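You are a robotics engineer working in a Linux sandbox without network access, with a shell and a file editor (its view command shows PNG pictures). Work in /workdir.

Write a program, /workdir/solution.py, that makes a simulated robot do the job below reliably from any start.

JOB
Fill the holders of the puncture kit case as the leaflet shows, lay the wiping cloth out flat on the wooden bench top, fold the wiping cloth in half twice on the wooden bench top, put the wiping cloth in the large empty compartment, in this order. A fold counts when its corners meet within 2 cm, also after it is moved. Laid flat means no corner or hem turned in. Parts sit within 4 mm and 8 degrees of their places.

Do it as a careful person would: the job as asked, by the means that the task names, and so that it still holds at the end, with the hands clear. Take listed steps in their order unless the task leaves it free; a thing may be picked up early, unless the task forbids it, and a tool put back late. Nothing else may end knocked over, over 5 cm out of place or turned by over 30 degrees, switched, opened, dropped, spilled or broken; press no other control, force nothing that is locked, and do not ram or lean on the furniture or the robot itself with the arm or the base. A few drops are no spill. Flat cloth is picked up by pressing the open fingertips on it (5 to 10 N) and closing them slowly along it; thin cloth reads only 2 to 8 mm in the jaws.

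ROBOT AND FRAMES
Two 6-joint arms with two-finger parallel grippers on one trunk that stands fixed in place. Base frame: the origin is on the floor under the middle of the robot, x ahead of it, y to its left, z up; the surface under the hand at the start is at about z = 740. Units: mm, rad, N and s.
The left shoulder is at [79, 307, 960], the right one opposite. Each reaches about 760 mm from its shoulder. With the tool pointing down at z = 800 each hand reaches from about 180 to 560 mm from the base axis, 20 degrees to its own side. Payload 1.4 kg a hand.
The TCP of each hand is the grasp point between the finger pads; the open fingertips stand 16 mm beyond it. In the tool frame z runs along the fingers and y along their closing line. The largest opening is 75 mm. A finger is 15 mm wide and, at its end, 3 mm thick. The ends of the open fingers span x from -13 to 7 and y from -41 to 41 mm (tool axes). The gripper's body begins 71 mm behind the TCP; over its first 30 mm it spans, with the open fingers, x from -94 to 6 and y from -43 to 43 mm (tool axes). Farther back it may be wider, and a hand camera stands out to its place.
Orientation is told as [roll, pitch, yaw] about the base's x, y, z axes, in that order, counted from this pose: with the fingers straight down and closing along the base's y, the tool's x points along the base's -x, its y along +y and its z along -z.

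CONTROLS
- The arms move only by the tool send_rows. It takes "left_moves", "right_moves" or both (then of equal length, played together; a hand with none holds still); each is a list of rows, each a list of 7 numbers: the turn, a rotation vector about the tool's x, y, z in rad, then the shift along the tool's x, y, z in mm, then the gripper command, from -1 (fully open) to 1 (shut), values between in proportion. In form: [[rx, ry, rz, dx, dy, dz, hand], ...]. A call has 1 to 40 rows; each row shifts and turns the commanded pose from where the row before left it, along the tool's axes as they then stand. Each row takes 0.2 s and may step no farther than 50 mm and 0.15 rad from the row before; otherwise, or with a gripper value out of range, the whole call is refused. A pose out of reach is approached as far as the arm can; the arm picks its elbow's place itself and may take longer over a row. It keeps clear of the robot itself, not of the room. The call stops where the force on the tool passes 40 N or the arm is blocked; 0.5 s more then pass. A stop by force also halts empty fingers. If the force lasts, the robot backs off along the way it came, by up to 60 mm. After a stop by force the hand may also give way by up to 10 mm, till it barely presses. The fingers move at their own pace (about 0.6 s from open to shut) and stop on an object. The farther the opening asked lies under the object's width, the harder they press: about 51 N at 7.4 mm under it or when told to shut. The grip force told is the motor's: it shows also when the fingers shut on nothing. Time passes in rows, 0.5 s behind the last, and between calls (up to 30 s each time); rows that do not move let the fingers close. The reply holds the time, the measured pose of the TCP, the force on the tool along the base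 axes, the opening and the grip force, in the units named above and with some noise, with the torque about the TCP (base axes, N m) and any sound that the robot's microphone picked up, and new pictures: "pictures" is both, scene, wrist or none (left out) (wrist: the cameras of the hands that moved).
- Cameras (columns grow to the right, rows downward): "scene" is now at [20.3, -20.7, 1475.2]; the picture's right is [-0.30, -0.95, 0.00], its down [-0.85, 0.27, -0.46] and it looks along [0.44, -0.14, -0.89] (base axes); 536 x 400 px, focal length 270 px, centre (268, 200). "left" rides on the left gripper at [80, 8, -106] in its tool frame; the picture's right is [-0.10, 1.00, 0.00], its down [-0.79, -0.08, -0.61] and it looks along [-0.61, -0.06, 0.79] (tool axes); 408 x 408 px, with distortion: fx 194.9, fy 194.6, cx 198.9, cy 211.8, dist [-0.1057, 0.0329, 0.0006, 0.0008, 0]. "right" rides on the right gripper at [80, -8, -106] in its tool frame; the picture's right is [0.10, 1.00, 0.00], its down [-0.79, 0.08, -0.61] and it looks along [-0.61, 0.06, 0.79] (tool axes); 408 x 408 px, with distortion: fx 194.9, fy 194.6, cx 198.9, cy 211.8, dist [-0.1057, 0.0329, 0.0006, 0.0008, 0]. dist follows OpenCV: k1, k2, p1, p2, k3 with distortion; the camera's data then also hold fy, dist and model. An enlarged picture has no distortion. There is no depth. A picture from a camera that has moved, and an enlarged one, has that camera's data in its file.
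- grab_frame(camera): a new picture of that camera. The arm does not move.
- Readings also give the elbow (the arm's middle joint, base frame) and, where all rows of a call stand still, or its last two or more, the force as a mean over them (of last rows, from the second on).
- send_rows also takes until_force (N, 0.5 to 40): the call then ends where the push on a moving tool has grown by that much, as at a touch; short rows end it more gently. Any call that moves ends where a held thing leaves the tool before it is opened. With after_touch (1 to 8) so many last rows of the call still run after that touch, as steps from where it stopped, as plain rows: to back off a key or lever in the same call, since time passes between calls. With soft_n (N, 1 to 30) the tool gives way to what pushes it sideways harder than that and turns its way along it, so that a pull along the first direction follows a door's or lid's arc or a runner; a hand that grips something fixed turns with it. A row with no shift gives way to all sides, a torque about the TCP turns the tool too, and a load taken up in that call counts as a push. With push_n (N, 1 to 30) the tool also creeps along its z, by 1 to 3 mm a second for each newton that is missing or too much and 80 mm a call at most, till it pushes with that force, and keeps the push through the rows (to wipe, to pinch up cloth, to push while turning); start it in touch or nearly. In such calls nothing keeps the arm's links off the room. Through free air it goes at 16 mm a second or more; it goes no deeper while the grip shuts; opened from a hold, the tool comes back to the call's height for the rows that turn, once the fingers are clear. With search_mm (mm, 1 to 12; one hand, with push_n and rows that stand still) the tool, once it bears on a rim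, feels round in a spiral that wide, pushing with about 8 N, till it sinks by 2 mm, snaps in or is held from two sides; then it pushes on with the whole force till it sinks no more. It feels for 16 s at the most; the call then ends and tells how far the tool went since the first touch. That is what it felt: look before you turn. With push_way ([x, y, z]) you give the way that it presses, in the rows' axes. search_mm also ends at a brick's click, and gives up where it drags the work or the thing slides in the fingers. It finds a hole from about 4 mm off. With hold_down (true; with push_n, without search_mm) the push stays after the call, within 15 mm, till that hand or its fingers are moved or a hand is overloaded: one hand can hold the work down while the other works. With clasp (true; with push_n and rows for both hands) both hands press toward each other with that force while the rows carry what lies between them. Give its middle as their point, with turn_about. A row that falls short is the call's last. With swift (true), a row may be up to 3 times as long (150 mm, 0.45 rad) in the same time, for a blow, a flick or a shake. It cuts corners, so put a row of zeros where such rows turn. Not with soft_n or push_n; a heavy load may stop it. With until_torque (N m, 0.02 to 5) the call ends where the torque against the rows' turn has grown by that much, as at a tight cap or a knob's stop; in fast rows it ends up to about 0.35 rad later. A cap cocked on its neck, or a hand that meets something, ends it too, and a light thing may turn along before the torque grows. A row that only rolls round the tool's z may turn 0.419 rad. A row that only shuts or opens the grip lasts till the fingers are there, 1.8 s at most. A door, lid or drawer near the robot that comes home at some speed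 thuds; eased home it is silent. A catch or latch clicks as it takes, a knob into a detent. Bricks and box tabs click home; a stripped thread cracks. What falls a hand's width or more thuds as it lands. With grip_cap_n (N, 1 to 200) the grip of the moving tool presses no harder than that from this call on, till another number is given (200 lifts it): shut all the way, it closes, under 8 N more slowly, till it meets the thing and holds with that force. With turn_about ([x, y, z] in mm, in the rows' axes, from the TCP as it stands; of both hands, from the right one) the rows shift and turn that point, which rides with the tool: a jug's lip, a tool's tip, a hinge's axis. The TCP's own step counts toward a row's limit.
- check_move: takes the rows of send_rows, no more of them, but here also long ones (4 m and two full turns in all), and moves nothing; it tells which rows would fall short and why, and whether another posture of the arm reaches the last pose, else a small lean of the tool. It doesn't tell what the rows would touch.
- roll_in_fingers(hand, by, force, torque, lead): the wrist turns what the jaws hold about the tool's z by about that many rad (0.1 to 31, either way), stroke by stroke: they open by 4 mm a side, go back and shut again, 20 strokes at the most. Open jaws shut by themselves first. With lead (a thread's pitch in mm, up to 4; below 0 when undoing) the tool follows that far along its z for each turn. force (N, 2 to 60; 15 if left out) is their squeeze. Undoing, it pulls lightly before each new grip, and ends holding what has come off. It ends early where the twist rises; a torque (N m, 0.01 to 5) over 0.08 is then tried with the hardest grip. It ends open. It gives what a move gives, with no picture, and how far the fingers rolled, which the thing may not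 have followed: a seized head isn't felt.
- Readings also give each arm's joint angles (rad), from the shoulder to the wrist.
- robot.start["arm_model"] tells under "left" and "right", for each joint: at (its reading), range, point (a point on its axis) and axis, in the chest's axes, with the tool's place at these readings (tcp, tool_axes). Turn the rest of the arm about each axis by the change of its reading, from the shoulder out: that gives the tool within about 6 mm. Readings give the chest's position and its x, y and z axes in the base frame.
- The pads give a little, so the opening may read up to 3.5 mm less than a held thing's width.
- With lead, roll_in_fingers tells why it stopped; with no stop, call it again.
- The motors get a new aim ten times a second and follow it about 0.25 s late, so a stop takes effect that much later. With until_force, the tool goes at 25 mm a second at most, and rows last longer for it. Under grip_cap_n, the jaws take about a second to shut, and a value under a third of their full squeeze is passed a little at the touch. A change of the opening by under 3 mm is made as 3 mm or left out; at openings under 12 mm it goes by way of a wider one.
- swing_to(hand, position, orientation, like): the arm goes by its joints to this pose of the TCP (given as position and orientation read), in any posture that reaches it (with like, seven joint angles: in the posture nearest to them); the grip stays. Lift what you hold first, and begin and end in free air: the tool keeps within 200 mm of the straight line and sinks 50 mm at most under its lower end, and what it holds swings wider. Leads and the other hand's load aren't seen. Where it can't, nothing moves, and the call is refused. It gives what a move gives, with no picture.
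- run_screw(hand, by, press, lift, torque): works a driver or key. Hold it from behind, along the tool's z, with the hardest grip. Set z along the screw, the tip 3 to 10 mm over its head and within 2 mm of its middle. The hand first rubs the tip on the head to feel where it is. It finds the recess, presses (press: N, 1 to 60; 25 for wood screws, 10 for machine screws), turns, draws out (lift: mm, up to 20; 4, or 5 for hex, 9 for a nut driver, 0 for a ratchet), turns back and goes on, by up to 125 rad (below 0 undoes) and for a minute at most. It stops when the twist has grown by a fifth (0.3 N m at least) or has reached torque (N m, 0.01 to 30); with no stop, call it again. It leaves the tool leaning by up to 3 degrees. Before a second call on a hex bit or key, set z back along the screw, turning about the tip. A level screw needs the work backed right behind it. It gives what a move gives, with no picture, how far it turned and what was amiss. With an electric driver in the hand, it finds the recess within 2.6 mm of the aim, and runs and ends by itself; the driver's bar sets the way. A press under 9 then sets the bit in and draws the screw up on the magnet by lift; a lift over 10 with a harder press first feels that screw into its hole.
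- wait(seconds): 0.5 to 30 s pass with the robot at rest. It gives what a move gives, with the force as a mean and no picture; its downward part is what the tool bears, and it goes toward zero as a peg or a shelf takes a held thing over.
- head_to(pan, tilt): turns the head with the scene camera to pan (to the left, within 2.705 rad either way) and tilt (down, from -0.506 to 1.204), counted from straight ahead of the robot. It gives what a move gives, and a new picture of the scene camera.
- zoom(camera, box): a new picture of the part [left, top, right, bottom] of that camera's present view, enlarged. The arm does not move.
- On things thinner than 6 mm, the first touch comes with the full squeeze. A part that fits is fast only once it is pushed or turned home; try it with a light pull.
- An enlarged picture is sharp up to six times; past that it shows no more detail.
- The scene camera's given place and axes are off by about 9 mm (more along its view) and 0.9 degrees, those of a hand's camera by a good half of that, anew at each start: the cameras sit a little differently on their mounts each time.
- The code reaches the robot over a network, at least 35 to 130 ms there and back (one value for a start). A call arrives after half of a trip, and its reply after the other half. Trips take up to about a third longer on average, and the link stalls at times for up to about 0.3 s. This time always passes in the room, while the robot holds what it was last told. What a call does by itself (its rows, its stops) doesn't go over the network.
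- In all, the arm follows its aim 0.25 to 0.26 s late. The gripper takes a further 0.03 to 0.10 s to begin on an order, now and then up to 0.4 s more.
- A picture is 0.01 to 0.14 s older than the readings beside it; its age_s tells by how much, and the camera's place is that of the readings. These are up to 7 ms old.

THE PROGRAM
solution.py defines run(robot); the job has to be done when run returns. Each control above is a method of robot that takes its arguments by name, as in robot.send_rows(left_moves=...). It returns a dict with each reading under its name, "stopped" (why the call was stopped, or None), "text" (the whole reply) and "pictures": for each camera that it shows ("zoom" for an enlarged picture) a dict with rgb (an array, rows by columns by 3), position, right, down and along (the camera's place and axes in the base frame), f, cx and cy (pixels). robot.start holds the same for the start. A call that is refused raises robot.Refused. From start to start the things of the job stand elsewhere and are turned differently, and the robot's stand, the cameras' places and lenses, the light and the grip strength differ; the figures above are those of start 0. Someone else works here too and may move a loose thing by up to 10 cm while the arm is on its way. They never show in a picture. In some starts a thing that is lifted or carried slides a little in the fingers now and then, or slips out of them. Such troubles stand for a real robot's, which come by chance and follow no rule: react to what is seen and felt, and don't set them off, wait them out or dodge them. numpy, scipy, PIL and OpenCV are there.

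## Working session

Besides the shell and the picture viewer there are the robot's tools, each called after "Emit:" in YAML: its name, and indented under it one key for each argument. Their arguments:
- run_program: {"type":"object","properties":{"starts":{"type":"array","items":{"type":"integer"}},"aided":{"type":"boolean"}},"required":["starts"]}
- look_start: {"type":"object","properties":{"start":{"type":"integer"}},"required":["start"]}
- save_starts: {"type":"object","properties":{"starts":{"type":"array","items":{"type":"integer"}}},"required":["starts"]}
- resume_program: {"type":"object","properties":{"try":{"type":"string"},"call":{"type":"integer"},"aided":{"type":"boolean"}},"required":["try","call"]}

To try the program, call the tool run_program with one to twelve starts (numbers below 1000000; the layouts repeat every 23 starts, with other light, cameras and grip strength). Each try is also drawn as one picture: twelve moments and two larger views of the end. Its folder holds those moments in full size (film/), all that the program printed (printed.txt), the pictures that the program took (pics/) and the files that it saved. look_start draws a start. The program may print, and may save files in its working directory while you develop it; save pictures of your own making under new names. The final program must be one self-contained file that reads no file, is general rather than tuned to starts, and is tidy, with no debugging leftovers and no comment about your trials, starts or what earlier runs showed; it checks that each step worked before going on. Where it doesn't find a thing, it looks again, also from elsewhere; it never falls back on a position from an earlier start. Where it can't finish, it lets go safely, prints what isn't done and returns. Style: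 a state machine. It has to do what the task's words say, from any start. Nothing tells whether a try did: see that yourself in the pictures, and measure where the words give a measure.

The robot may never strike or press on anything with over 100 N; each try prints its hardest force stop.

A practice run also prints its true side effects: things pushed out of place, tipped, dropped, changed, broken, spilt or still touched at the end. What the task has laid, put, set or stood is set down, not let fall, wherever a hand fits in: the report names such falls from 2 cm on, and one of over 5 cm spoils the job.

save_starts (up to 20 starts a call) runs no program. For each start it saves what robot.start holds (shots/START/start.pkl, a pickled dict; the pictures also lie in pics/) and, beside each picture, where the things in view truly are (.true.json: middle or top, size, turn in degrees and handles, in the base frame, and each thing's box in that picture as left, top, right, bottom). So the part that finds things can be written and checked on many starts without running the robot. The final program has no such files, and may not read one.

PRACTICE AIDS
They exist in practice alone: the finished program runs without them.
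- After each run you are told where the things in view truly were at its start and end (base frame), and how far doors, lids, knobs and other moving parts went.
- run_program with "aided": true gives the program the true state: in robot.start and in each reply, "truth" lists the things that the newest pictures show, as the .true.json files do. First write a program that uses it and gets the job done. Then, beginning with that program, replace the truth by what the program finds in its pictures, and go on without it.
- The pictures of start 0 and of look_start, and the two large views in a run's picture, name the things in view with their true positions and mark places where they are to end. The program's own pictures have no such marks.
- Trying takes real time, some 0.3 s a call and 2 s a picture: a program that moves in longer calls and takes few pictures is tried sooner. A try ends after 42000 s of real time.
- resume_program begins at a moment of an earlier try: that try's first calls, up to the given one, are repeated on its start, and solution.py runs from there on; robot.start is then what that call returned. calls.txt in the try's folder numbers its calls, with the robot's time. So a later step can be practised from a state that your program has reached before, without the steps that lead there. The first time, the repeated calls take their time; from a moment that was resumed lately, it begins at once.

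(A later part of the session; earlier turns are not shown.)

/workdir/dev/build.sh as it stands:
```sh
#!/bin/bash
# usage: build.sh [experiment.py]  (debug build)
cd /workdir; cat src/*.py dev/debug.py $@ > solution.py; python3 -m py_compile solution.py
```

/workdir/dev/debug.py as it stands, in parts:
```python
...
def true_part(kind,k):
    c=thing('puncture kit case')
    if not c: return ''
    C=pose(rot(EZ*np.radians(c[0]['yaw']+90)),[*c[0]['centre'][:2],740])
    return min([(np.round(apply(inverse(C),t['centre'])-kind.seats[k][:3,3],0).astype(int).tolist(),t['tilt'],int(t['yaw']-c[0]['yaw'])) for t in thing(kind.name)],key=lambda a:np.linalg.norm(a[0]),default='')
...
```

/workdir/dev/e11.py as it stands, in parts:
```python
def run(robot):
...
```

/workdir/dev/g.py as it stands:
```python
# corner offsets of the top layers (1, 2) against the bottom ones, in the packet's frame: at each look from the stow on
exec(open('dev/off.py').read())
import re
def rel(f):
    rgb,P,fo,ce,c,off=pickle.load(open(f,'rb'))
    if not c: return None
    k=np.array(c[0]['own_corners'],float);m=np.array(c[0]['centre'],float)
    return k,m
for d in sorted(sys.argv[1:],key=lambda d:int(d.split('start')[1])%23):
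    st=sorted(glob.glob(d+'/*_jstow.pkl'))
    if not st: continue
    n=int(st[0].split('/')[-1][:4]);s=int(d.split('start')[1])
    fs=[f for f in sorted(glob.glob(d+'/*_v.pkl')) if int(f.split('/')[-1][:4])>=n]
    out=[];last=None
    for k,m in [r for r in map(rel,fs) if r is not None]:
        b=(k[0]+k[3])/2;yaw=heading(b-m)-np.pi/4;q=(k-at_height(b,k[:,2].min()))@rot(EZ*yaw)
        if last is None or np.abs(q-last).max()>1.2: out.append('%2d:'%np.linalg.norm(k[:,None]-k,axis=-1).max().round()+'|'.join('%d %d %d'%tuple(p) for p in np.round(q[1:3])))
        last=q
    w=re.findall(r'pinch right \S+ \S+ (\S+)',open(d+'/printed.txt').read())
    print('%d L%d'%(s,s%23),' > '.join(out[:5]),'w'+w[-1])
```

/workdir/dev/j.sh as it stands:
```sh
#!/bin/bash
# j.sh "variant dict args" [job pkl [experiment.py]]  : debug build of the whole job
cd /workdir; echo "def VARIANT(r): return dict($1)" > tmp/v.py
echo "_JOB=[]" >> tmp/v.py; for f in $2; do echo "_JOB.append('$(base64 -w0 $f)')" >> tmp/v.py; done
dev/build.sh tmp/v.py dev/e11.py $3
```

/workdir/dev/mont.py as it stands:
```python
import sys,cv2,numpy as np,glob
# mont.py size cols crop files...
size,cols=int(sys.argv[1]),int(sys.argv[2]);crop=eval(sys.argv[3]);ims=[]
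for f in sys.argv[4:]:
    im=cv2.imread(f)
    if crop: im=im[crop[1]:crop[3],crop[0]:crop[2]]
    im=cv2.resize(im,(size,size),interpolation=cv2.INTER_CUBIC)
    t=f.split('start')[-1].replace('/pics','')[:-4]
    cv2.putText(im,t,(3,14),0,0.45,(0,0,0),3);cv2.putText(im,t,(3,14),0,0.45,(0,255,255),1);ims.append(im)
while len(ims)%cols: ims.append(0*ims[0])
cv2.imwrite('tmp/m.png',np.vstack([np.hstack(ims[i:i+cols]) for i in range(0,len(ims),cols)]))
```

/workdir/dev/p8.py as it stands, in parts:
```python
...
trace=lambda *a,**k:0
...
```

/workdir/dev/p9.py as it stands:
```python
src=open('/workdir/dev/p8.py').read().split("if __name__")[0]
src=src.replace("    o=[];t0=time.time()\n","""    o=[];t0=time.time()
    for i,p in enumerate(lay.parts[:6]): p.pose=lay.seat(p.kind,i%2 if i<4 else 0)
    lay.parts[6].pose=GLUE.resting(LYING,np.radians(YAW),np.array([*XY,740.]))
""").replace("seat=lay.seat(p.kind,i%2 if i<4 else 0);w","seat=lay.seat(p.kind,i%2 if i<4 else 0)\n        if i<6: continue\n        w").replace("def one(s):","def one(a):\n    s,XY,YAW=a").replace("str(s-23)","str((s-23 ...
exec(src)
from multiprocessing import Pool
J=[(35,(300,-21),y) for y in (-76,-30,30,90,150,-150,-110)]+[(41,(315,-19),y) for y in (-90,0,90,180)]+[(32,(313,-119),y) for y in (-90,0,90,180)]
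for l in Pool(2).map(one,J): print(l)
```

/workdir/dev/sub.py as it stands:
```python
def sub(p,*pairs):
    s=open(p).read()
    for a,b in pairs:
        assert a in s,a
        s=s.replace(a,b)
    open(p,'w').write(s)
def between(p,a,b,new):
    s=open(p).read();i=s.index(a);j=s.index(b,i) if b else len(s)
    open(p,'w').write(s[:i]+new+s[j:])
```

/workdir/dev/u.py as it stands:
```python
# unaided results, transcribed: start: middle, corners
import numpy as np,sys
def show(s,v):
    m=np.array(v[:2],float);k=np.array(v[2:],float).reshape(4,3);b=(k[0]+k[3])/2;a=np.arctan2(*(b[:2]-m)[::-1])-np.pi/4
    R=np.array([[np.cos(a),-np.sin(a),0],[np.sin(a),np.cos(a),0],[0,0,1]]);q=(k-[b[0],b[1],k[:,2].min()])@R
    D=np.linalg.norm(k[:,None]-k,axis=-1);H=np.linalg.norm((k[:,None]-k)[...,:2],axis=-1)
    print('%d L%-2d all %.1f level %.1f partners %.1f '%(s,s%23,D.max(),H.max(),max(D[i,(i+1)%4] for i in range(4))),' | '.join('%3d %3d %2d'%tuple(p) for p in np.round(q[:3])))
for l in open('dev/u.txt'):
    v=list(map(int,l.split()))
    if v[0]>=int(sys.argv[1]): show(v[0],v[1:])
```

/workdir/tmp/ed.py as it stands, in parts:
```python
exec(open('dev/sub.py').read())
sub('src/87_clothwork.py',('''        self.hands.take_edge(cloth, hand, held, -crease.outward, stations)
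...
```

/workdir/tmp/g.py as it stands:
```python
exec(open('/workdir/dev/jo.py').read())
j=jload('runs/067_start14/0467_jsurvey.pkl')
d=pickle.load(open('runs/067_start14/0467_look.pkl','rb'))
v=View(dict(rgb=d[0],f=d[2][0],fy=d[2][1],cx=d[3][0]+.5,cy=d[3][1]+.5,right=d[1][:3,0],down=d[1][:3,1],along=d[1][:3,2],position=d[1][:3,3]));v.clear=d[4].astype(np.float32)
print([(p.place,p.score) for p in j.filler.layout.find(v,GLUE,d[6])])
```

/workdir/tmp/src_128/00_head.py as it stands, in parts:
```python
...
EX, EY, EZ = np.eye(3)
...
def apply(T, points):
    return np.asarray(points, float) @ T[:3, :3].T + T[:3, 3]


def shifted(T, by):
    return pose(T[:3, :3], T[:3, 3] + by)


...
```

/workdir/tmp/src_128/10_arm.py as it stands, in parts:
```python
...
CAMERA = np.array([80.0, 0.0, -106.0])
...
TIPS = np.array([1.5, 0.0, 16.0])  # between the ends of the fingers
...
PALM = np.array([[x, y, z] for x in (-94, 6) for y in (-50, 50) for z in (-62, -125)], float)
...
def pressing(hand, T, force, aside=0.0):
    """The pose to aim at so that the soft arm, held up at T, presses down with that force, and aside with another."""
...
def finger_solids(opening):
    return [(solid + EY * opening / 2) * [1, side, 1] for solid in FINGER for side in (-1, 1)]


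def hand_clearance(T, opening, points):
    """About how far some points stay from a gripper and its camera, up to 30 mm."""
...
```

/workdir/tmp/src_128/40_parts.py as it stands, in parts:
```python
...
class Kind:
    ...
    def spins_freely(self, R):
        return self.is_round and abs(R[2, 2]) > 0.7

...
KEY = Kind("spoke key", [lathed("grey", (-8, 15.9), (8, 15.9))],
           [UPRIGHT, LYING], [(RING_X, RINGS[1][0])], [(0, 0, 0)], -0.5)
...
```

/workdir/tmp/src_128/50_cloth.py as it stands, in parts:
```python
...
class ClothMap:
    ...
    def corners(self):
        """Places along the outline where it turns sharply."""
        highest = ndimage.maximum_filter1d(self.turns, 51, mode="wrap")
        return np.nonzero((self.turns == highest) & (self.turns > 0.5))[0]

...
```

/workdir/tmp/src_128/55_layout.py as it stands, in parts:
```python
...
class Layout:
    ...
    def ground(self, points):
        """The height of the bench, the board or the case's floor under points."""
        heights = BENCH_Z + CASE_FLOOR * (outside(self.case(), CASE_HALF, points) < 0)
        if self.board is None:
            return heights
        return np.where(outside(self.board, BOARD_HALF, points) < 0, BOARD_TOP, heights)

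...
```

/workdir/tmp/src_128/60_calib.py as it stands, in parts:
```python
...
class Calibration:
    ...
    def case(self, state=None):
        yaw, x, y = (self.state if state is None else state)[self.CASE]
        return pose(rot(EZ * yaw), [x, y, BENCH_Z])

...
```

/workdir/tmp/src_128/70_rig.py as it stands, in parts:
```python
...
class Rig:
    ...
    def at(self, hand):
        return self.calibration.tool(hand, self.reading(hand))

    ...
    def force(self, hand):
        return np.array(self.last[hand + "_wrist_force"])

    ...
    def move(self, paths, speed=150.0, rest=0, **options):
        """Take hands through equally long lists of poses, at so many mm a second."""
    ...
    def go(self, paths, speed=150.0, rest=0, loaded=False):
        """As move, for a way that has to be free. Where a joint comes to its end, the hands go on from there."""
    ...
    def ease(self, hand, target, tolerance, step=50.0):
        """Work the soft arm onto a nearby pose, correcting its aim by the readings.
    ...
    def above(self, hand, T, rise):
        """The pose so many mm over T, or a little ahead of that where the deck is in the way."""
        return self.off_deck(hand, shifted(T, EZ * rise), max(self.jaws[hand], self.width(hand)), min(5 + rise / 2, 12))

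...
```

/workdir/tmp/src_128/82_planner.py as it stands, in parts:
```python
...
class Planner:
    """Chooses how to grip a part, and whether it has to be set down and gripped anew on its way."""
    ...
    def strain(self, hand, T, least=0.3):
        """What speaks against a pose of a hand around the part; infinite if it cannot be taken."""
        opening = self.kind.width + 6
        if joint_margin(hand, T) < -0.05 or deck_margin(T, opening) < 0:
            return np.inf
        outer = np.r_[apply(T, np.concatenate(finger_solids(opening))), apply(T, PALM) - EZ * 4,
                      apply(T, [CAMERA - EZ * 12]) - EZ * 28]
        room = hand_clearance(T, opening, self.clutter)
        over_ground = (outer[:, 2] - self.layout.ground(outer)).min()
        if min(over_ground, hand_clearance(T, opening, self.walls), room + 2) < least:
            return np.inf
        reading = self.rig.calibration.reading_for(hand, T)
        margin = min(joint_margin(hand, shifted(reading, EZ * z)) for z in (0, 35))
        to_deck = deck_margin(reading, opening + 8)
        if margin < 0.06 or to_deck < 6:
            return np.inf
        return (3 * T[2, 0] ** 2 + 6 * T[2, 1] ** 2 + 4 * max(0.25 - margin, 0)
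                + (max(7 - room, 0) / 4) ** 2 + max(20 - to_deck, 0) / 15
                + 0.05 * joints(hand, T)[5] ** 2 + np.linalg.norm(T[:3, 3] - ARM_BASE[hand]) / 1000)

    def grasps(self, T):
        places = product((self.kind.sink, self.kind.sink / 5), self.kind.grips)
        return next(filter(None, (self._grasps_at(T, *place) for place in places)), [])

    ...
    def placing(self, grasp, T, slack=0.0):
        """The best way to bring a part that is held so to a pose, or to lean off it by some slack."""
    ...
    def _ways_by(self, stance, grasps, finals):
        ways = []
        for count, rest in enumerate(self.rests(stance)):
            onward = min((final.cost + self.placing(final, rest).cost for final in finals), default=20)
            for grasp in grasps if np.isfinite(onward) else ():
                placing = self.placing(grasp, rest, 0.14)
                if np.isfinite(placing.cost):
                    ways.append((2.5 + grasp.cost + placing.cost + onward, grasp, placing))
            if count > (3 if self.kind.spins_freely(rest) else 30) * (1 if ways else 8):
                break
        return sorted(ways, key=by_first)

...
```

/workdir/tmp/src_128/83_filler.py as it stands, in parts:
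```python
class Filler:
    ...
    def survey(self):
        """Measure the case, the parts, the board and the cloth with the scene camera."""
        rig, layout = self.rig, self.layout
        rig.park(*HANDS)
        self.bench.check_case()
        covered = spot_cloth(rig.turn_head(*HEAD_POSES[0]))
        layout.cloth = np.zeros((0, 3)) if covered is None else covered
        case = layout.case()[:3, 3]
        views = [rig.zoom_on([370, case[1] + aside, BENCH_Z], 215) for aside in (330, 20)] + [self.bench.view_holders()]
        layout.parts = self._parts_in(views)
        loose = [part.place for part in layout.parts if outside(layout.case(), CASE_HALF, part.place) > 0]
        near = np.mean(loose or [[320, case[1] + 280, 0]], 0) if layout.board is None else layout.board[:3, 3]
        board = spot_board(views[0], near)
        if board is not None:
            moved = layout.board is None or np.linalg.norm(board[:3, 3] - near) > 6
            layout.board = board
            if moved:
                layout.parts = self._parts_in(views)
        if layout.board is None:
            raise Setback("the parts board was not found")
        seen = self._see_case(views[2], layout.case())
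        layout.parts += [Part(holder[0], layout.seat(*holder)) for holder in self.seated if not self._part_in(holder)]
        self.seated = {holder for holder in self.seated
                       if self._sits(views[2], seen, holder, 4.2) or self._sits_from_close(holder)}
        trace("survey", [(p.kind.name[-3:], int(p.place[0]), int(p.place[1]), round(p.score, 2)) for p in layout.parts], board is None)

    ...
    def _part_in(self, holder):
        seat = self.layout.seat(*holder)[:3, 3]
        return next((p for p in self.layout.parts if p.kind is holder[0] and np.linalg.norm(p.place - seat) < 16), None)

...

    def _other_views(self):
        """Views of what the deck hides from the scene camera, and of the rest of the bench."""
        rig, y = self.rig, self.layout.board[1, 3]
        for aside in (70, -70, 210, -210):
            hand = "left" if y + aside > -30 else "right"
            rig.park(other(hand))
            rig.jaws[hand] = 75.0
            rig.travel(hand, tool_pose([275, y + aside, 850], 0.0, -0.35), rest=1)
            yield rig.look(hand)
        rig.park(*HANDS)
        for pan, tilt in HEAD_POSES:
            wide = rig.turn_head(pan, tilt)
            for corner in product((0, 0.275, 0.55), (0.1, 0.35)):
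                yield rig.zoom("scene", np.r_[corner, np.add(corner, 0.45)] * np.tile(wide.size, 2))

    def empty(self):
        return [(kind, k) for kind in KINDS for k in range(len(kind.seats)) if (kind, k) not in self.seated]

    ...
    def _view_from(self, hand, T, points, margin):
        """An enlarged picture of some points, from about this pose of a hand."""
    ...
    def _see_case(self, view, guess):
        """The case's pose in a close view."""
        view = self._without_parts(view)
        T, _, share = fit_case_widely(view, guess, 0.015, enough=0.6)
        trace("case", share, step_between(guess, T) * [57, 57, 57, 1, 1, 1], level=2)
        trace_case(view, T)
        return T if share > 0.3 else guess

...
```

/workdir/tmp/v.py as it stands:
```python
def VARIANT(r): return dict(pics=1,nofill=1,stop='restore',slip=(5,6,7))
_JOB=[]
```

View /workdir/tmp/m.png

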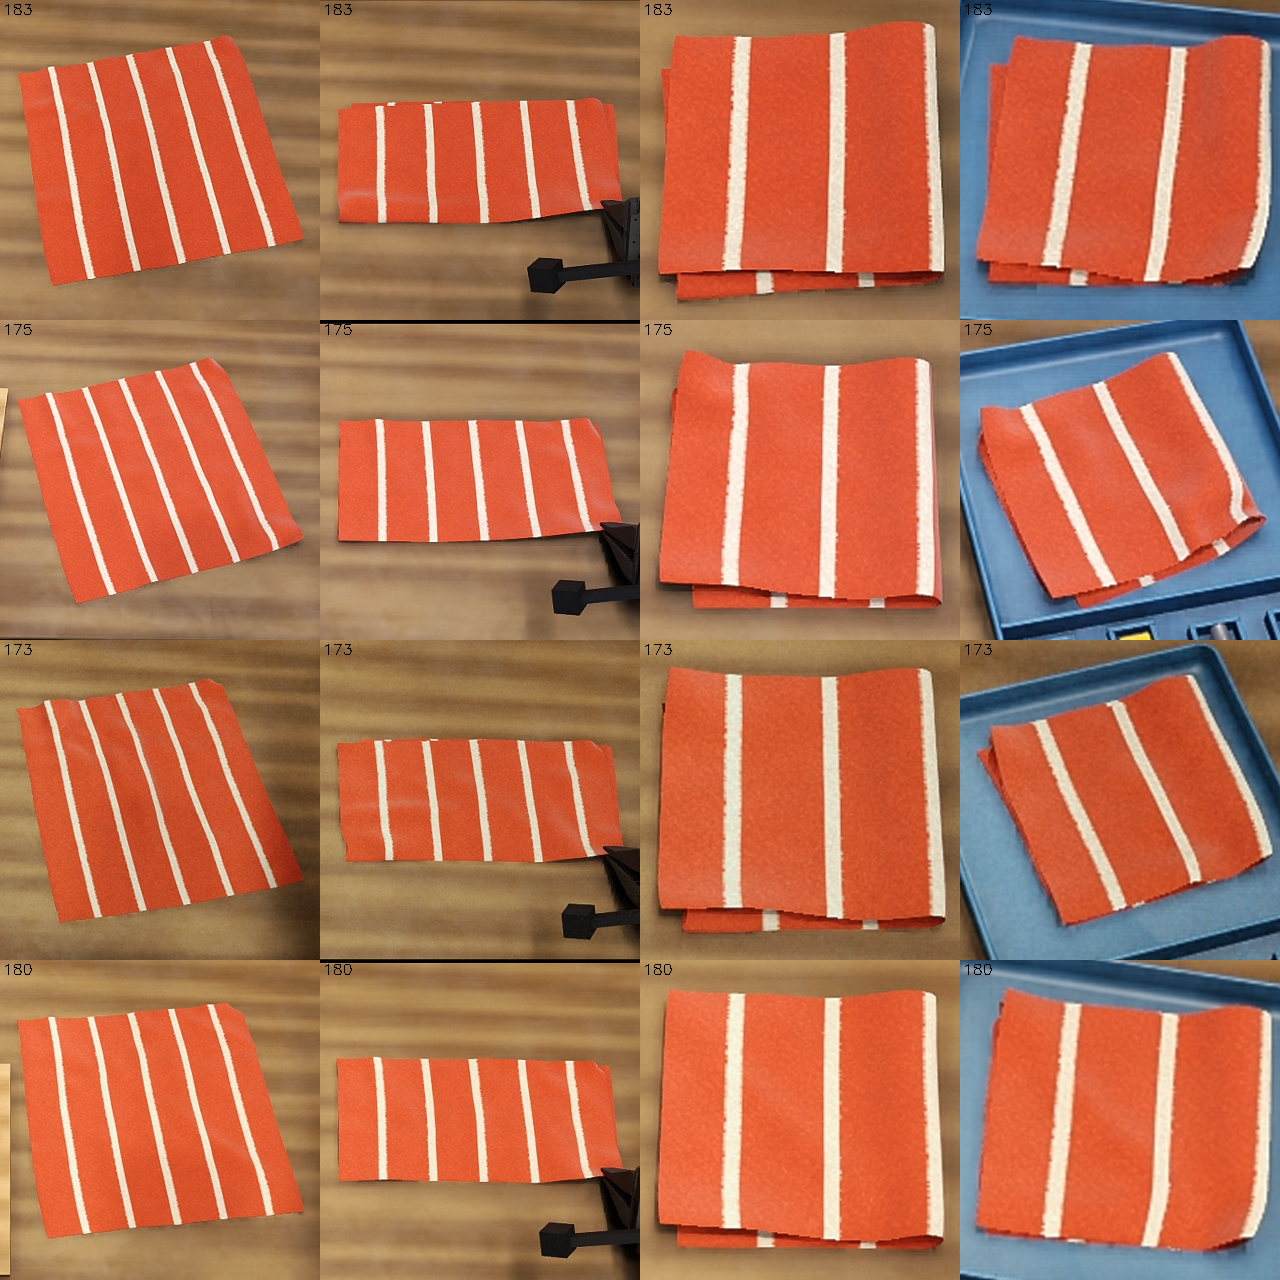

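```bash
cd /workdir && python3 dev/u.py 0 | tail -40 | cut -c1-120; cat dev/tw.sh | cut -c1-200; bash dev/tw.sh 125 | cut -c1-200 | tail -16; bash dev/tw.sh 126 | cut -c1-200 | tail -9
```

```text
138 L0  all 11.0 level 10.6 partners 11.0    1   0  2 |  -3   1  9 |   3  -8  7
139 L1  all 20.6 level 17.5 partners 20.1    0   1  2 | -17   2 12 |  -8  -4 14
140 L2  all 22.6 level 20.2 partners 15.8   -5   5  3 |  -2  -6 11 |   4 -14 13
141 L3  all 16.0 level 15.5 partners 16.0    0   2  2 |  -4   3  3 |   2 -12  7
142 L4  all 13.2 level 11.4 partners 12.1    1   1  3 |  -3  -2 13 |   3 -10  7
143 L5  all 12.6 level 9.1 partners 11.9    1   2  2 |  -5  -2 12 |   1  -7  9
144 L6  all 12.7 level 9.8 partners 10.8    0   1  2 |  -6   5 10 |  -1  -4  8
145 L7  all 22.0 level 21.6 partners 16.6   -2   3  2 |   0  -4 13 |   7 -17  6
146 L8  all 13.7 level 12.7 partners 13.4    0   1  2 |  -4   1 12 |   2 -10 10
147 L9  all 14.0 level 13.0 partners 12.0    0   2  2 |  -8   9  5 |  -2  -2  5
148 L10 all 14.5 level 12.7 partners 11.9    0   1  2 | -10   6  7 |  -4  -4  5
149 L11 all 14.0 level 13.9 partners 14.0    0   2  2 |  -7  -8  8 |   5   0  6
150 L12 all 15.6 level 8.6 partners 15.6   -3   3  2 |  -5  -1 11 |   3   1 15
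151 L13 all 9.9 level 5.4 partners 9.9    0   3  2 |   1   0  7 |   2   1  9
152 L14 all 18.0 level 5.4 partners 18.0    0   1  2 |  -4   1 15 |   0  -2 18
153 L15 all 16.9 level 10.3 partners 16.9   -1   2  2 |  -9   2 12 |  -2   3 16
154 L16 all 12.2 level 7.0 partners 11.2    1   1  2 |   0   6 10 |   1   3 10
155 L17 all 7.0 level 6.7 partners 6.5   -1   1  1 |  -3   4  2 |   1   3  5
156 L18 all 11.7 level 8.5 partners 9.8    0   0  2 |  -6   6  8 |  -2   3  8
157 L19 all 19.1 level 10.4 partners 19.1    0   2  1 |  -8   4 12 |   1   9 16
158 L20 all 6.7 level 5.4 partners 5.9   -1   2  1 |   0   0  4 |   4  -2  5
159 L21 all 16.3 level 12.8 partners 16.3   -1   2  2 | -11  -3 10 |  -1   5 15
160 L22 all 12.1 level 8.1 partners 11.4   -1   1  2 |  -4   5  9 |  -2   3 10
161 L0  all 14.8 level 13.9 partners 14.0    0   1  1 |  -3  13  5 |   0  11  7
162 L1  all 16.8 level 12.6 partners 15.9    0   0  1 |  -9   9 11 |   1   6 14
163 L2  all 21.9 level 18.4 partners 18.6   -1   1  2 | -15   8 12 |  -7  -4 14
164 L3  all 6.7 level 5.4 partners 5.4    0   0  2 |   1   5  4 |   2   0  5
165 L4  all 10.0 level 3.6 partners 10.0   -1   1  2 |  -1   0  9 |   1  -2 10
166 L5  all 11.8 level 7.6 partners 11.2    0   1  2 |  -3   5  9 |   0   3 10
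167 L6  all 22.7 level 21.9 partners 22.7   -1   3  2 |  -6   7  8 | -14  13  6
168 L7  all 12.9 level 12.7 partners 12.9   -4   5  2 |   4  -1  7 |   6   0  9
169 L8  all 11.2 level 4.5 partners 11.2    0   1  2 |  -1   3 10 |   2   1 11
170 L9  all 12.3 level 11.7 partners 10.7    0   1  2 |  -3  10  4 |  -3   8  5
171 L10 all 6.7 level 5.4 partners 5.8   -1   1  2 |  -2   4  4 |   0   2  5
172 L11 all 27.7 level 27.2 partners 27.7   -8   2  0 |   9   4 10 |   1  24  5
python3 dev/g.py runs/$1_*; for d in runs/$1_*; do echo ${d: -3} $(grep -h "CLOTH tow\|CLOTH in\|SETB\|CLOTH clear" $d/printed.txt | sed 's/^[^]]*] //; s/CLOTH //; s/ gap.*//' | tr '\n' ';' | cut -c1-
153 L15 18:3 0 10|9 3 14 > 16:0 -4 12|6 -3 15 w4.6
156 L18 26:11 0 8|15 4 11 > 14:2 -5 6|6 -3 9 w4.8
157 L19 20:-3 -7 12|11 -2 16 > 18:-5 -9 12|5 -6 17 > 18:-5 -8 12|6 -6 17 w4.0
159 L21 16:-7 -5 11|8 -1 14 > 15:-5 -4 11|3 -1 15 w4.0
150 in 107 31 -22;clear -38 -56; 99 34; 22;tow 13 tip -53 -66 12 turn -7 top 39;in 110 13 -32;
152 in 100 24 -7;clear -40 -53; 86 60; 9;tow 13 tip -42 -58 9 turn -13 top 26;in 95 19 -12;
153 in 90 10 3;clear -40 -54; 74 65; 3;tow 13 tip -39 -55 10 turn 7 top 28;in 85 8 -3;
156 in 92 21 -5;clear -37 -52; 80 70; 3;tow 13 tip -38 -55 10 turn -1 top 26;in 94 20 -10;
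157 in 97 15 0;clear -39 -53; 77 62; 3;tow 13 tip -39 -54 10 turn 14 top 31;in 91 12 -5;
159 in 92 16 -13;clear -41 -54; 91 46; 14;tow 13 tip -50 -63 9 turn -2 top 29;in 94 10 -22;
161 in 90 0 10;clear -37 -51; 50 89; 12;tow 13 tip -42 -59 10 turn 13 top 33;in 83 0 -1;
162 in 85 20 -10;clear -39 -54; 76 58; 3;tow 13 tip -39 -54 8 turn -2 top 27;in 81 11 -8;
163 in 91 17 -7;clear -41 -53; 81 59; 4;tow 13 tip -42 -54 7 turn 2 top 27;in 85 13 -13;
167 in 113 31 -20;clear -40 -57; 106 24; 25;tow 13 tip -58 -69 11 turn -13 top 42;in 112 11 -32;
170 in 113 36 -24;clear -38 -53; 98 24; 21;tow 13 tip -56 -63 8 turn -16 top 39;in 126 12 -38;SETBACK the cloth is out of reach;in 117 10 -34;
172 in 95 -12 18;clear -39 -51; 37 77; 3;tow 13 tip -40 -51 10 turn 21 top 31;in 94 -9 3;
158 L20  9:0 2 3|6 2 5 >  7:0 3 3|4 2 5 > 190:-138 -124 4|-111 -135 26 > 190:-139 -124 4|-112 -136 26 > 168:-131 -62 15|-106 -100 22 w1.9
160 L22 14:2 3 7|6 4 10 > 10:2 4 4|5 4 6 > 11:1 2 8|3 1 10 w4.8
151 tow 9 tip 14 31 50 turn 20 top 39;SETBACK test slip;in 156 48 83;in 80 2 0;clear -45 -50; 67 66; 3;tow 13 tip -45 -51 10 turn 10 top 30;in 77 0 0;
154 tow 8 tip 29 59 49 turn 16 top 33;SETBACK test slip;in 188 59 111;in 94 -8 18;clear -46 -54; 35 93; 16;tow 13 tip -54 -66 9 turn 2 top 27;in 95 -17 -3;
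155 tow 9 tip 8 30 47 turn 5 top 32;SETBACK test slip;in 150 54 81;in 88 0 15;clear -46 -52; 66 78; 3;tow 13 tip -48 -53 11 turn 0 top 29;in 82 -3 9;
158 tow 7 tip 48 85 46 turn 21 top 59;SETBACK test slip;SETBACK the cloth is not in the compartment;
160 tow 9 tip 8 30 43 turn 10 top 32;SETBACK test slip;in 151 47 82;in 85 8 -6;clear -45 -53; 77 56; 3;tow 13 tip -46 -55 10 turn 0 top 27;in 75 1 -8;
164 tow 8 tip 31 61 51 turn 34 top 33;SETBACK test slip;in 191 48 109;in 97 -1 23;clear -43 -53; 48 93; 16;tow 13 tip -50 -67 9 turn 14 top 22;in 95 -12 5;
165 tow 5 tip 71 134 37 turn 52 top 15;SETBACK test slip;SETBACK the cloth is not in the compartment;SETBACK the case's wall leaves no room to take the cloth's corner;SETBACK the cloth is not in the c
```

```bash
cd /workdir && python3 - <<'E'
exec(open('dev/sub.py').read())
sub('src/82_planner.py',
("""        outer = np.r_[apply(T, np.concatenate(finger_solids(opening))), apply(T, PALM) - EZ * 4,
                      apply(T, [CAMERA - EZ * 12]) - EZ * 28]
        room = hand_clearance(T, opening, self.clutter)
        over_ground = (outer[:, 2] - self.layout.ground(outer)).min()
        if min(over_ground, hand_clearance(T, opening, self.walls), room + 2) < least:
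""","""        room, body_room = hand_clearance(T, opening, self.clutter), self._body_room(T, opening)
        over_ground = self._over_ground(apply(T, np.concatenate(finger_solids(opening))))
        if min(over_ground, hand_clearance(T, opening, self.walls), room + 2, body_room - 4) < least:
"""),
("""                + (max(7 - room, 0) / 4) ** 2 + max(20 - to_deck, 0) / 15
""","""                + (max(7 - room, 0) / 4) ** 2 + (max(14 - body_room, 0) / 6) ** 2 + max(20 - to_deck, 0) / 15
"""),
("""    def grasps(self, T):
""","""    def _over_ground(self, points):
        return (points[:, 2] - self.layout.ground(points)).min()

    def _body_room(self, T, opening):
        \"\"\"The room round the gripper's body and camera, which a small error of the tilt moves the most.\"\"\"
        things = np.r_[self.clutter, self.walls]
        body = np.r_[apply(T, PALM), apply(T, [CAMERA - EZ * 12]) - EZ * 24]
        beyond_fingers = np.linalg.norm(things - T[:3, 3], axis=1) > 65
        return min(self._over_ground(body), hand_clearance(T, opening, things[beyond_fingers]))

    def grasps(self, T):
"""),
("""            if count > (3 if self.kind.spins_freely(rest) else 30) * (1 if ways else 8):
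""","""            patience = 1 if any(placing.cost < 3 for *_, placing in ways) else 4 if ways else 8
            if count > patience * (3 if self.kind.spins_freely(rest) else 30):
"""))
sub('src/83_filler.py',
("""        trace("survey", [""","""        if not self.empty() and self._stands_proud((KEY, 0)):
            self.seated.remove((KEY, 0))
        trace("survey", ["""),
("""    def _other_views(self):
""","""    def _stands_proud(self, holder):
        \"\"\"Whether the fingertips meet a part above its seat. The key is too dark for a tilt to show in pictures.\"\"\"
        rig, kind, seat = self.rig, holder[0], self.layout.seat(*holder)
        grasps = Planner(rig, self.layout, self._part_in(holder), seat, False).grasps(seat)
        if not grasps:
            return False
        _, hand, tool, _ = grasps[0]
        view = self._view_from(hand, shifted(tool, EZ * 35), apply(seat, kind.corners), 45)
        top = apply(self._see_case(view, self.layout.case()) @ kind.seats[holder[1]], EZ * kind.corners[:, 2].max())
        tool = shifted(tool, top - apply(tool, TIPS) + EZ * 5.5 * abs(tool[2, 0]))
        rig.jaws[hand] = 0.6 * kind.width
        rig.go({hand: [rig.above(hand, tool, 25)]}, 80, rest=1)
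        rig.ease(hand, shifted(tool, EZ * 12), 2.0, 12.0)
        rig.move({hand: [tool, pressing(hand, tool, 1.5)]}, 15, rest=1, loaded=True)
        proud = rig.at(hand)[2, 3] - tool[2, 3]
        trace("CHECK felt", proud, rig.at(hand)[:2, 3] - tool[:2, 3], top - seat[:3, 3], rig.force(hand), true_part(*holder))
        rig.move({hand: [rig.above(hand, tool, rise) for rise in (proud, 20, 40)]}, 70, rest=1)
        return proud > 3 + 0.5 * self.attempts[holder]

    def _other_views(self):
"""))
E
OMP_NUM_THREADS=1 python3 dev/p9.py; OMP_NUM_THREADS=1 python3 dev/p8.py | grep "D(\|NO"; cat dev/e11.py; grep -n "def true_part" -A12 dev/debug.py; grep -n "GIVE =" src/*.py
```

```text
(12, (300, -21), -76) tle D(-0.6,16>0.7,9 c2.5)@351,-21 5s
(12, (300, -21), -30) tle D(0.5,4>-0.8,24 c2.4)@324,-21 5s
(12, (300, -21), 30) tle D(0.5,21>-0.8,28 c2.4)@351,-21 5s
(12, (300, -21), 90) tle D(-0.7,30>0.6,21 c1.5)@297,-21 5s
(12, (300, -21), 150) tle (-0.8,30>0.6,6 c1.5) 2s
(12, (300, -21), -150) tle (-0.8,26>0.6,6 c1.5) 2s
(12, (300, -21), -110) tle D(-0.6,7>0.7,9 c2.5)@351,-21 5s
(18, (315, -19), -90) tle D(-0.6,16>0.7,15 c1.9)@288,-46 4s
(18, (315, -19), 0) tle D(0.4,30>-0.9,21 c2.9)@315,-19 4s
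(18, (315, -19), 90) tle D(-0.6,30>0.7,18 c1.8)@288,-46 4s
(18, (315, -19), 180) tle (-0.8,30>0.6,6 c1.9) 2s
(9, (313, -119), -90) tle D(-0.6,17>0.7,9 c2.4)@286,-119 5s
(9, (313, -119), 0) tle D(0.5,12>-0.8,29 c2.3)@340,-92 5s
(9, (313, -119), 90) tle D(0.5,21>-0.8,29 c2.3)@340,-92 5s
(9, (313, -119), 180) tle (-0.8,30>0.6,10 c1.5) 2s
1 ver D(0.0,30>0.0,27 c0.4)@300,24 ver D(0.0,25>-0.0,16 c0.5)@300,-2 tin (0.1,19>0.1,11 c0.9) 8s
9 dge D(0.0,30>0.0,30 c0.5)@286,-119 tle D(0.6,18>-0.7,30 c2.2)@313,-119 19s
10 ver D(0.0,30>0.0,30 c0.6)@434,-5 dge (0.2,30>0.2,11 c0.6) tle (0.1,30>0.1,15 c0.6) 6s
12 tin (0.0,22>0.0,13 c0.3) tle D(0.5,21>-0.8,28 c2.4)@351,-21 16s
15 ver D(0.0,30>0.0,26 c0.4)@282,1 tin (0.0,15>0.0,13 c0.5) 10s
18 ver D(-0.4,30>-0.4,30 c0.9)@342,-262 ver D(0.0,22>-0.0,30 c0.4)@342,-262 dge D(0.0,30>0.0,30 c0.4)@342,-235 dge D(0.0,30>0.0,30 c0.4)@342,-235 tle D(-0.7,30>0.6,30 c1.5)@315,-19 16s
def run(robot):
    import io,base64
    V.update(VARIANT(robot));trace('V',V);robot=Spy(robot)
    try:
        if robot.start['clock']>1:
            def ld(b):
                u=_U(io.BytesIO(base64.b64decode(b)));u.robot=robot;return u.load()
            job,n,d=min(map(ld,_JOB),key=lambda j:abs(j[2]['clock']-robot.start['clock'])+np.abs(np.subtract(j[0].rig.last['right_position'],robot.start['right_position'])).sum()*5);_DBG.update(d);assert abs(d['clock']-robot.start['clock'])<5,'stale';job.rig.last=robot.wait(seconds=0.5)
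            if 'main' in globals(): main(job)
            else: job.run(getattr(job,V.get('state',n)))
        else:
            job=Job(robot)
            if V.get('nofill'): Filler.choose=lambda s:False
            job.run()
    except SystemExit: pass
    except Exception as e:
        import traceback;print('CRASH',repr(e),[(f.name,f.lineno) for f in traceback.extract_tb(e.__traceback__)])
    finally:
        print(' '*2500)
66:def true_part(kind,k):
67-    c=thing('puncture kit case')
68-    if not c: return ''
69-    C=pose(rot(EZ*np.radians(c[0]['yaw']+90)),[*c[0]['centre'][:2],740])
70-    return min([(np.round(apply(inverse(C),t['centre'])-kind.seats[k][:3,3],0).astype(int).tolist(),t['tilt'],int(t['yaw']-c[0]['yaw'])) for t in thing(kind.name)],key=lambda a:np.linalg.norm(a[0]),default='')
71-def trace_seat(f,tag,case,target):
72-    if not V.get('seat'): return
73-    rig,h=f.rig,f.grasp.hand;k,n=f.holder;T=rig.at(h)@f.grasp.hold;keep=f.part.pose;f.part.pose=T
74-    v=rig.zoom_on(apply(T,k.corners),45,h);C=f._see_case(v,case);f.part.pose=keep
75-    s=k.seats[n][:3,3];trace('PH',k.name[-3:],tag,'read',np.round(apply(inverse(case),T[:3,3])-s,1),'cam',np.round(apply(inverse(C),T[:3,3])-s,1),'true',true_part(k,n)[:2])
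76-class _P(pickle.Pickler):
77-    def persistent_id(s,o):
78-        if isinstance(o,Spy): return 'robot'
src/70_rig.py:4:GIVE = 2.0  # mm that a hand yields to a newton
```

```bash
cd /workdir && python3 - <<'E'
exec(open('dev/sub.py').read())
sub('dev/e11.py',("if robot.start['clock']>1:","if robot.start['clock']>1 and not V.get('fresh'):"),("            job.run()\n","            if V.get('fresh'): job.filler.seated=set(job.filler.empty());job.filler.attempts.update(job.filler.seated)\n            job.run()\n"))
E
dev/j.sh "fresh=1,stop='make_room'" && grep -n "head_to" runs/128_start173/calls.txt | sed -n 9,13p
```

```text
353:353 519.8 s head_to
377:377 565.9 s head_to
427:427 637.6 s head_to
442:442 669.7 s head_to
456:456 692.7 s head_to
```

Emit:
resume_program:
  try: "128_start173"
  call: 425
  aided: true

```text
start 173: the program ran to its end; ended at 990 s after 272 calls; force stops 0; side effects: none; picture: runs/133_start173/film.png
truly, at the start (base frame, mm): puncture kit case middle [449.0, -153.0, 751.0], turned -73.0 degrees; tyre lever middle [380.0, 193.0, 755.0], turned -90.0 degrees; tyre lever middle [380.0, 103.0, 755.0], turned -90.0 degrees; gas cartridge middle [380.0, 147.0, 760.0], turned -90.0 degrees; gas cartridge middle [380.0, 57.0, 760.0], turned -90.0 degrees; patch tin middle [250.0, 64.0, 760.0], turned -90.0 degrees; spoke key middle [250.0, 134.0, 757.0], turned -90.0 degrees; glue bottle middle [257.0, 246.0, 753.0], turned 180.0 degrees; wiping cloth middle [610.0, 206.0, 755.0], its own corners [[632.0, 230.0, 741.0], [674.0, 159.0, 741.0], [527.0, 148.0, 743.0], [554.0, 328.0, 741.0]], 30% lying open; large empty compartment top [541.0, -125.0, 744.0], turned -73.0 degrees; torch middle [439.0,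 694.0, 970.0], turned 1.0 degrees; puncture parts board middle [320.0, 125.0, 746.0], turned -90.0 degrees
truly, at the end (base frame, mm): puncture kit case middle [449.0, -153.0, 751.0], turned -73.0 degrees; tyre lever middle [366.0, -105.0, 750.0], turned -73.0 degrees; tyre lever middle [378.0, -151.0, 750.0], turned -72.0 degrees; gas cartridge middle [392.0, -195.0, 755.0], turned -73.0 degrees; gas cartridge middle [405.0, -238.0, 755.0], turned -74.0 degrees; patch tin middle [279.0, -141.0, 755.0], turned -125.0 degrees; spoke key middle [298.0, -208.0, 758.0], turned -154.0 degrees; glue bottle middle [318.0, -264.0, 770.0], turned -150.0 degrees; wiping cloth middle [610.0, 206.0, 755.0], its own corners [[632.0, 230.0, 741.0], [674.0, 159.0, 741.0], [527.0, 148.0, 743.0], [554.0, 328.0, 741.0]], 30% lying open; wooden bench top top [590.0, -300.0, 740.0], turned -90.0 degrees; large empty compartment top [541.0, -125.0, 744.0], turned -73.0 degrees; puncture parts board middle [320.0, 125.0, 746.0], turned -90.0 degrees
```

```bash
cd /workdir && grep -v "sight\|mount" runs/133_start173/printed.txt | cut -c1-170 | grep -v "CHECK tyre\|CHECK gas\|CHECK patch" | head -40
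```

```text
[0 0s] V {'fresh': 1, 'stop': 'make_room'}
[3 0s] STATE find_case
[6 637s] find_case [0.5814606741573034, 0.125] 0.58
[7 637s] STATE calibrate
  ~[8 642s] lag left [-0.6  -0.3  -0.25 -0.17  1.21 -1.43] [ 2.8 -4.4  1.6] [] None
  ~[10 644s] lag left [ 0.11 -0.55  0.29 -2.59  1.21 -5.17] [ 1.  -0.2  0.7] [] None
  ~[12 647s] lag left [-0.05 -0.13  0.59  1.16  0.24 -2.89] [-0.6  2.1 -1. ] [] None
  ~[14 650s] lag left [ 0.13  0.29 -0.63  0.03  1.47  2.18] [-1.2  1.2 -0.6] [] None
  ~[16 652s] lag left [-0.26 -0.22  0.01  0.73 -1.38 -2.69] [-3.1  2.5 -0.8] [] None
  ~[18 655s] lag left [-0.52  0.36  0.08 -0.36 -0.4  -1.69] [-0.6  0.8 -0.1] [] None
  ~[20 658s] lag left [ 0.29  0.1  -0.32  1.43 -0.24  2.18] [ 1.5 -2.9 -0.4] [] None
  ~[22 663s] lag left [ 0.03 -0.33  0.45 -2.4  -1.07  0.58] [-0.8  0.1 -0.8] [] None
  ~[23 665s] lag right [-0.28  0.02  0.54  0.99 -0.55 -1.24] [-0.1 -0.2  0.9] [] None
  ~[25 668s] lag right [-0.21 -0.08  0.31 -2.67  0.95  0.08] [ 0.5  0.9 -0.2] [] None
  ~[27 670s] lag right [-0.16 -0.04  0.41 -0.27 -0.79  0.32] [ 0.8  0.6 -0.7] [] None
  ~[29 674s] lag right [ 0.15 -0.32 -0.43 -3.04 -0.68 -0.16] [1.  0.3 0.5] [] None
  ~[31 677s] lag right [-0.39 -0.37 -0.03 -0.37 -1.03 -1.25] [-2.8 -1.7  0. ] [] None
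  ~[33 679s] lag right [-0.23  0.44  0.14 -1.19  0.63  1.14] [0.9 1.  0.3] [] None
  ~[35 682s] lag right [ 0.3  -0.03 -0.7   1.22 -2.19 -0.83] [-1.9 -1.  -0.1] [] None
[36 682s] SETBACK the right arm could not be calibrated
Setback in calibrate: the right arm could not be calibrated
[36 682s] STATE find_case
  ~[37 685s] lag right [-0.07 -0.06  0.24  0.19 -0.2   0.79] [0.9 0.2 2.4] [] None
[40 686s] find_case [0.5702247191011236, 0.125] 0.57
[41 686s] STATE calibrate
  ~[42 690s] lag right [ 0.23  0.13  0.5   0.22 -1.33 -0.35] [1.1 1.  0.1] [] None
  ~[44 693s] lag right [-0.44  0.2   0.38 -1.28  1.76  0.77] [ 1.6  0.4 -0.2] [] None
  ~[46 695s] lag right [-0.38  0.12  0.32  0.73  0.6   0.9 ] [2.3 1.2 0.3] [] None
  ~[48 699s] lag right [ 0.18 -0.2  -0.39 -1.62 -1.01  0.01] [0.5 0.  0.9] [] None
  ~[50 702s] lag right [-0.48 -0.71 -0.19  0.16 -0.05 -1.56] [ 1.1  0.4 -1.1] [] None
  ~[52 704s] lag right [ 0.03  0.35 -0.3  -0.34  0.09  0.63] [ 0.7 -1.4  1.1] [] None
  ~[54 707s] lag right [ 0.03  0.05 -0.32  0.43 -1.28 -1.19] [-0.5 -1.1  0.3] [] None
[55 707s] SETBACK the right arm could not be calibrated
Setback in calibrate: the right arm could not be calibrated
[55 707s] STATE find_case
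  ~[56 710s] lag right [ 0.08  0.29 -0.05  0.88  0.68  1.28] [-1.1  1.3 -3.4] [] None
[59 711s] find_case [0.5646067415730337, 0.12777777777777777] 0.57
[60 711s] STATE calibrate
  ~[61 715s] lag right [ 0.12 -0.27  0.48  0.1  -0.47 -0.55] [-1.5 -0.9 -1.1] [] None
  ~[63 718s] lag right [-0.44  0.43  0.25 -1.01  1.07  0.57] [0.6 0.5 0.1] [] None
```

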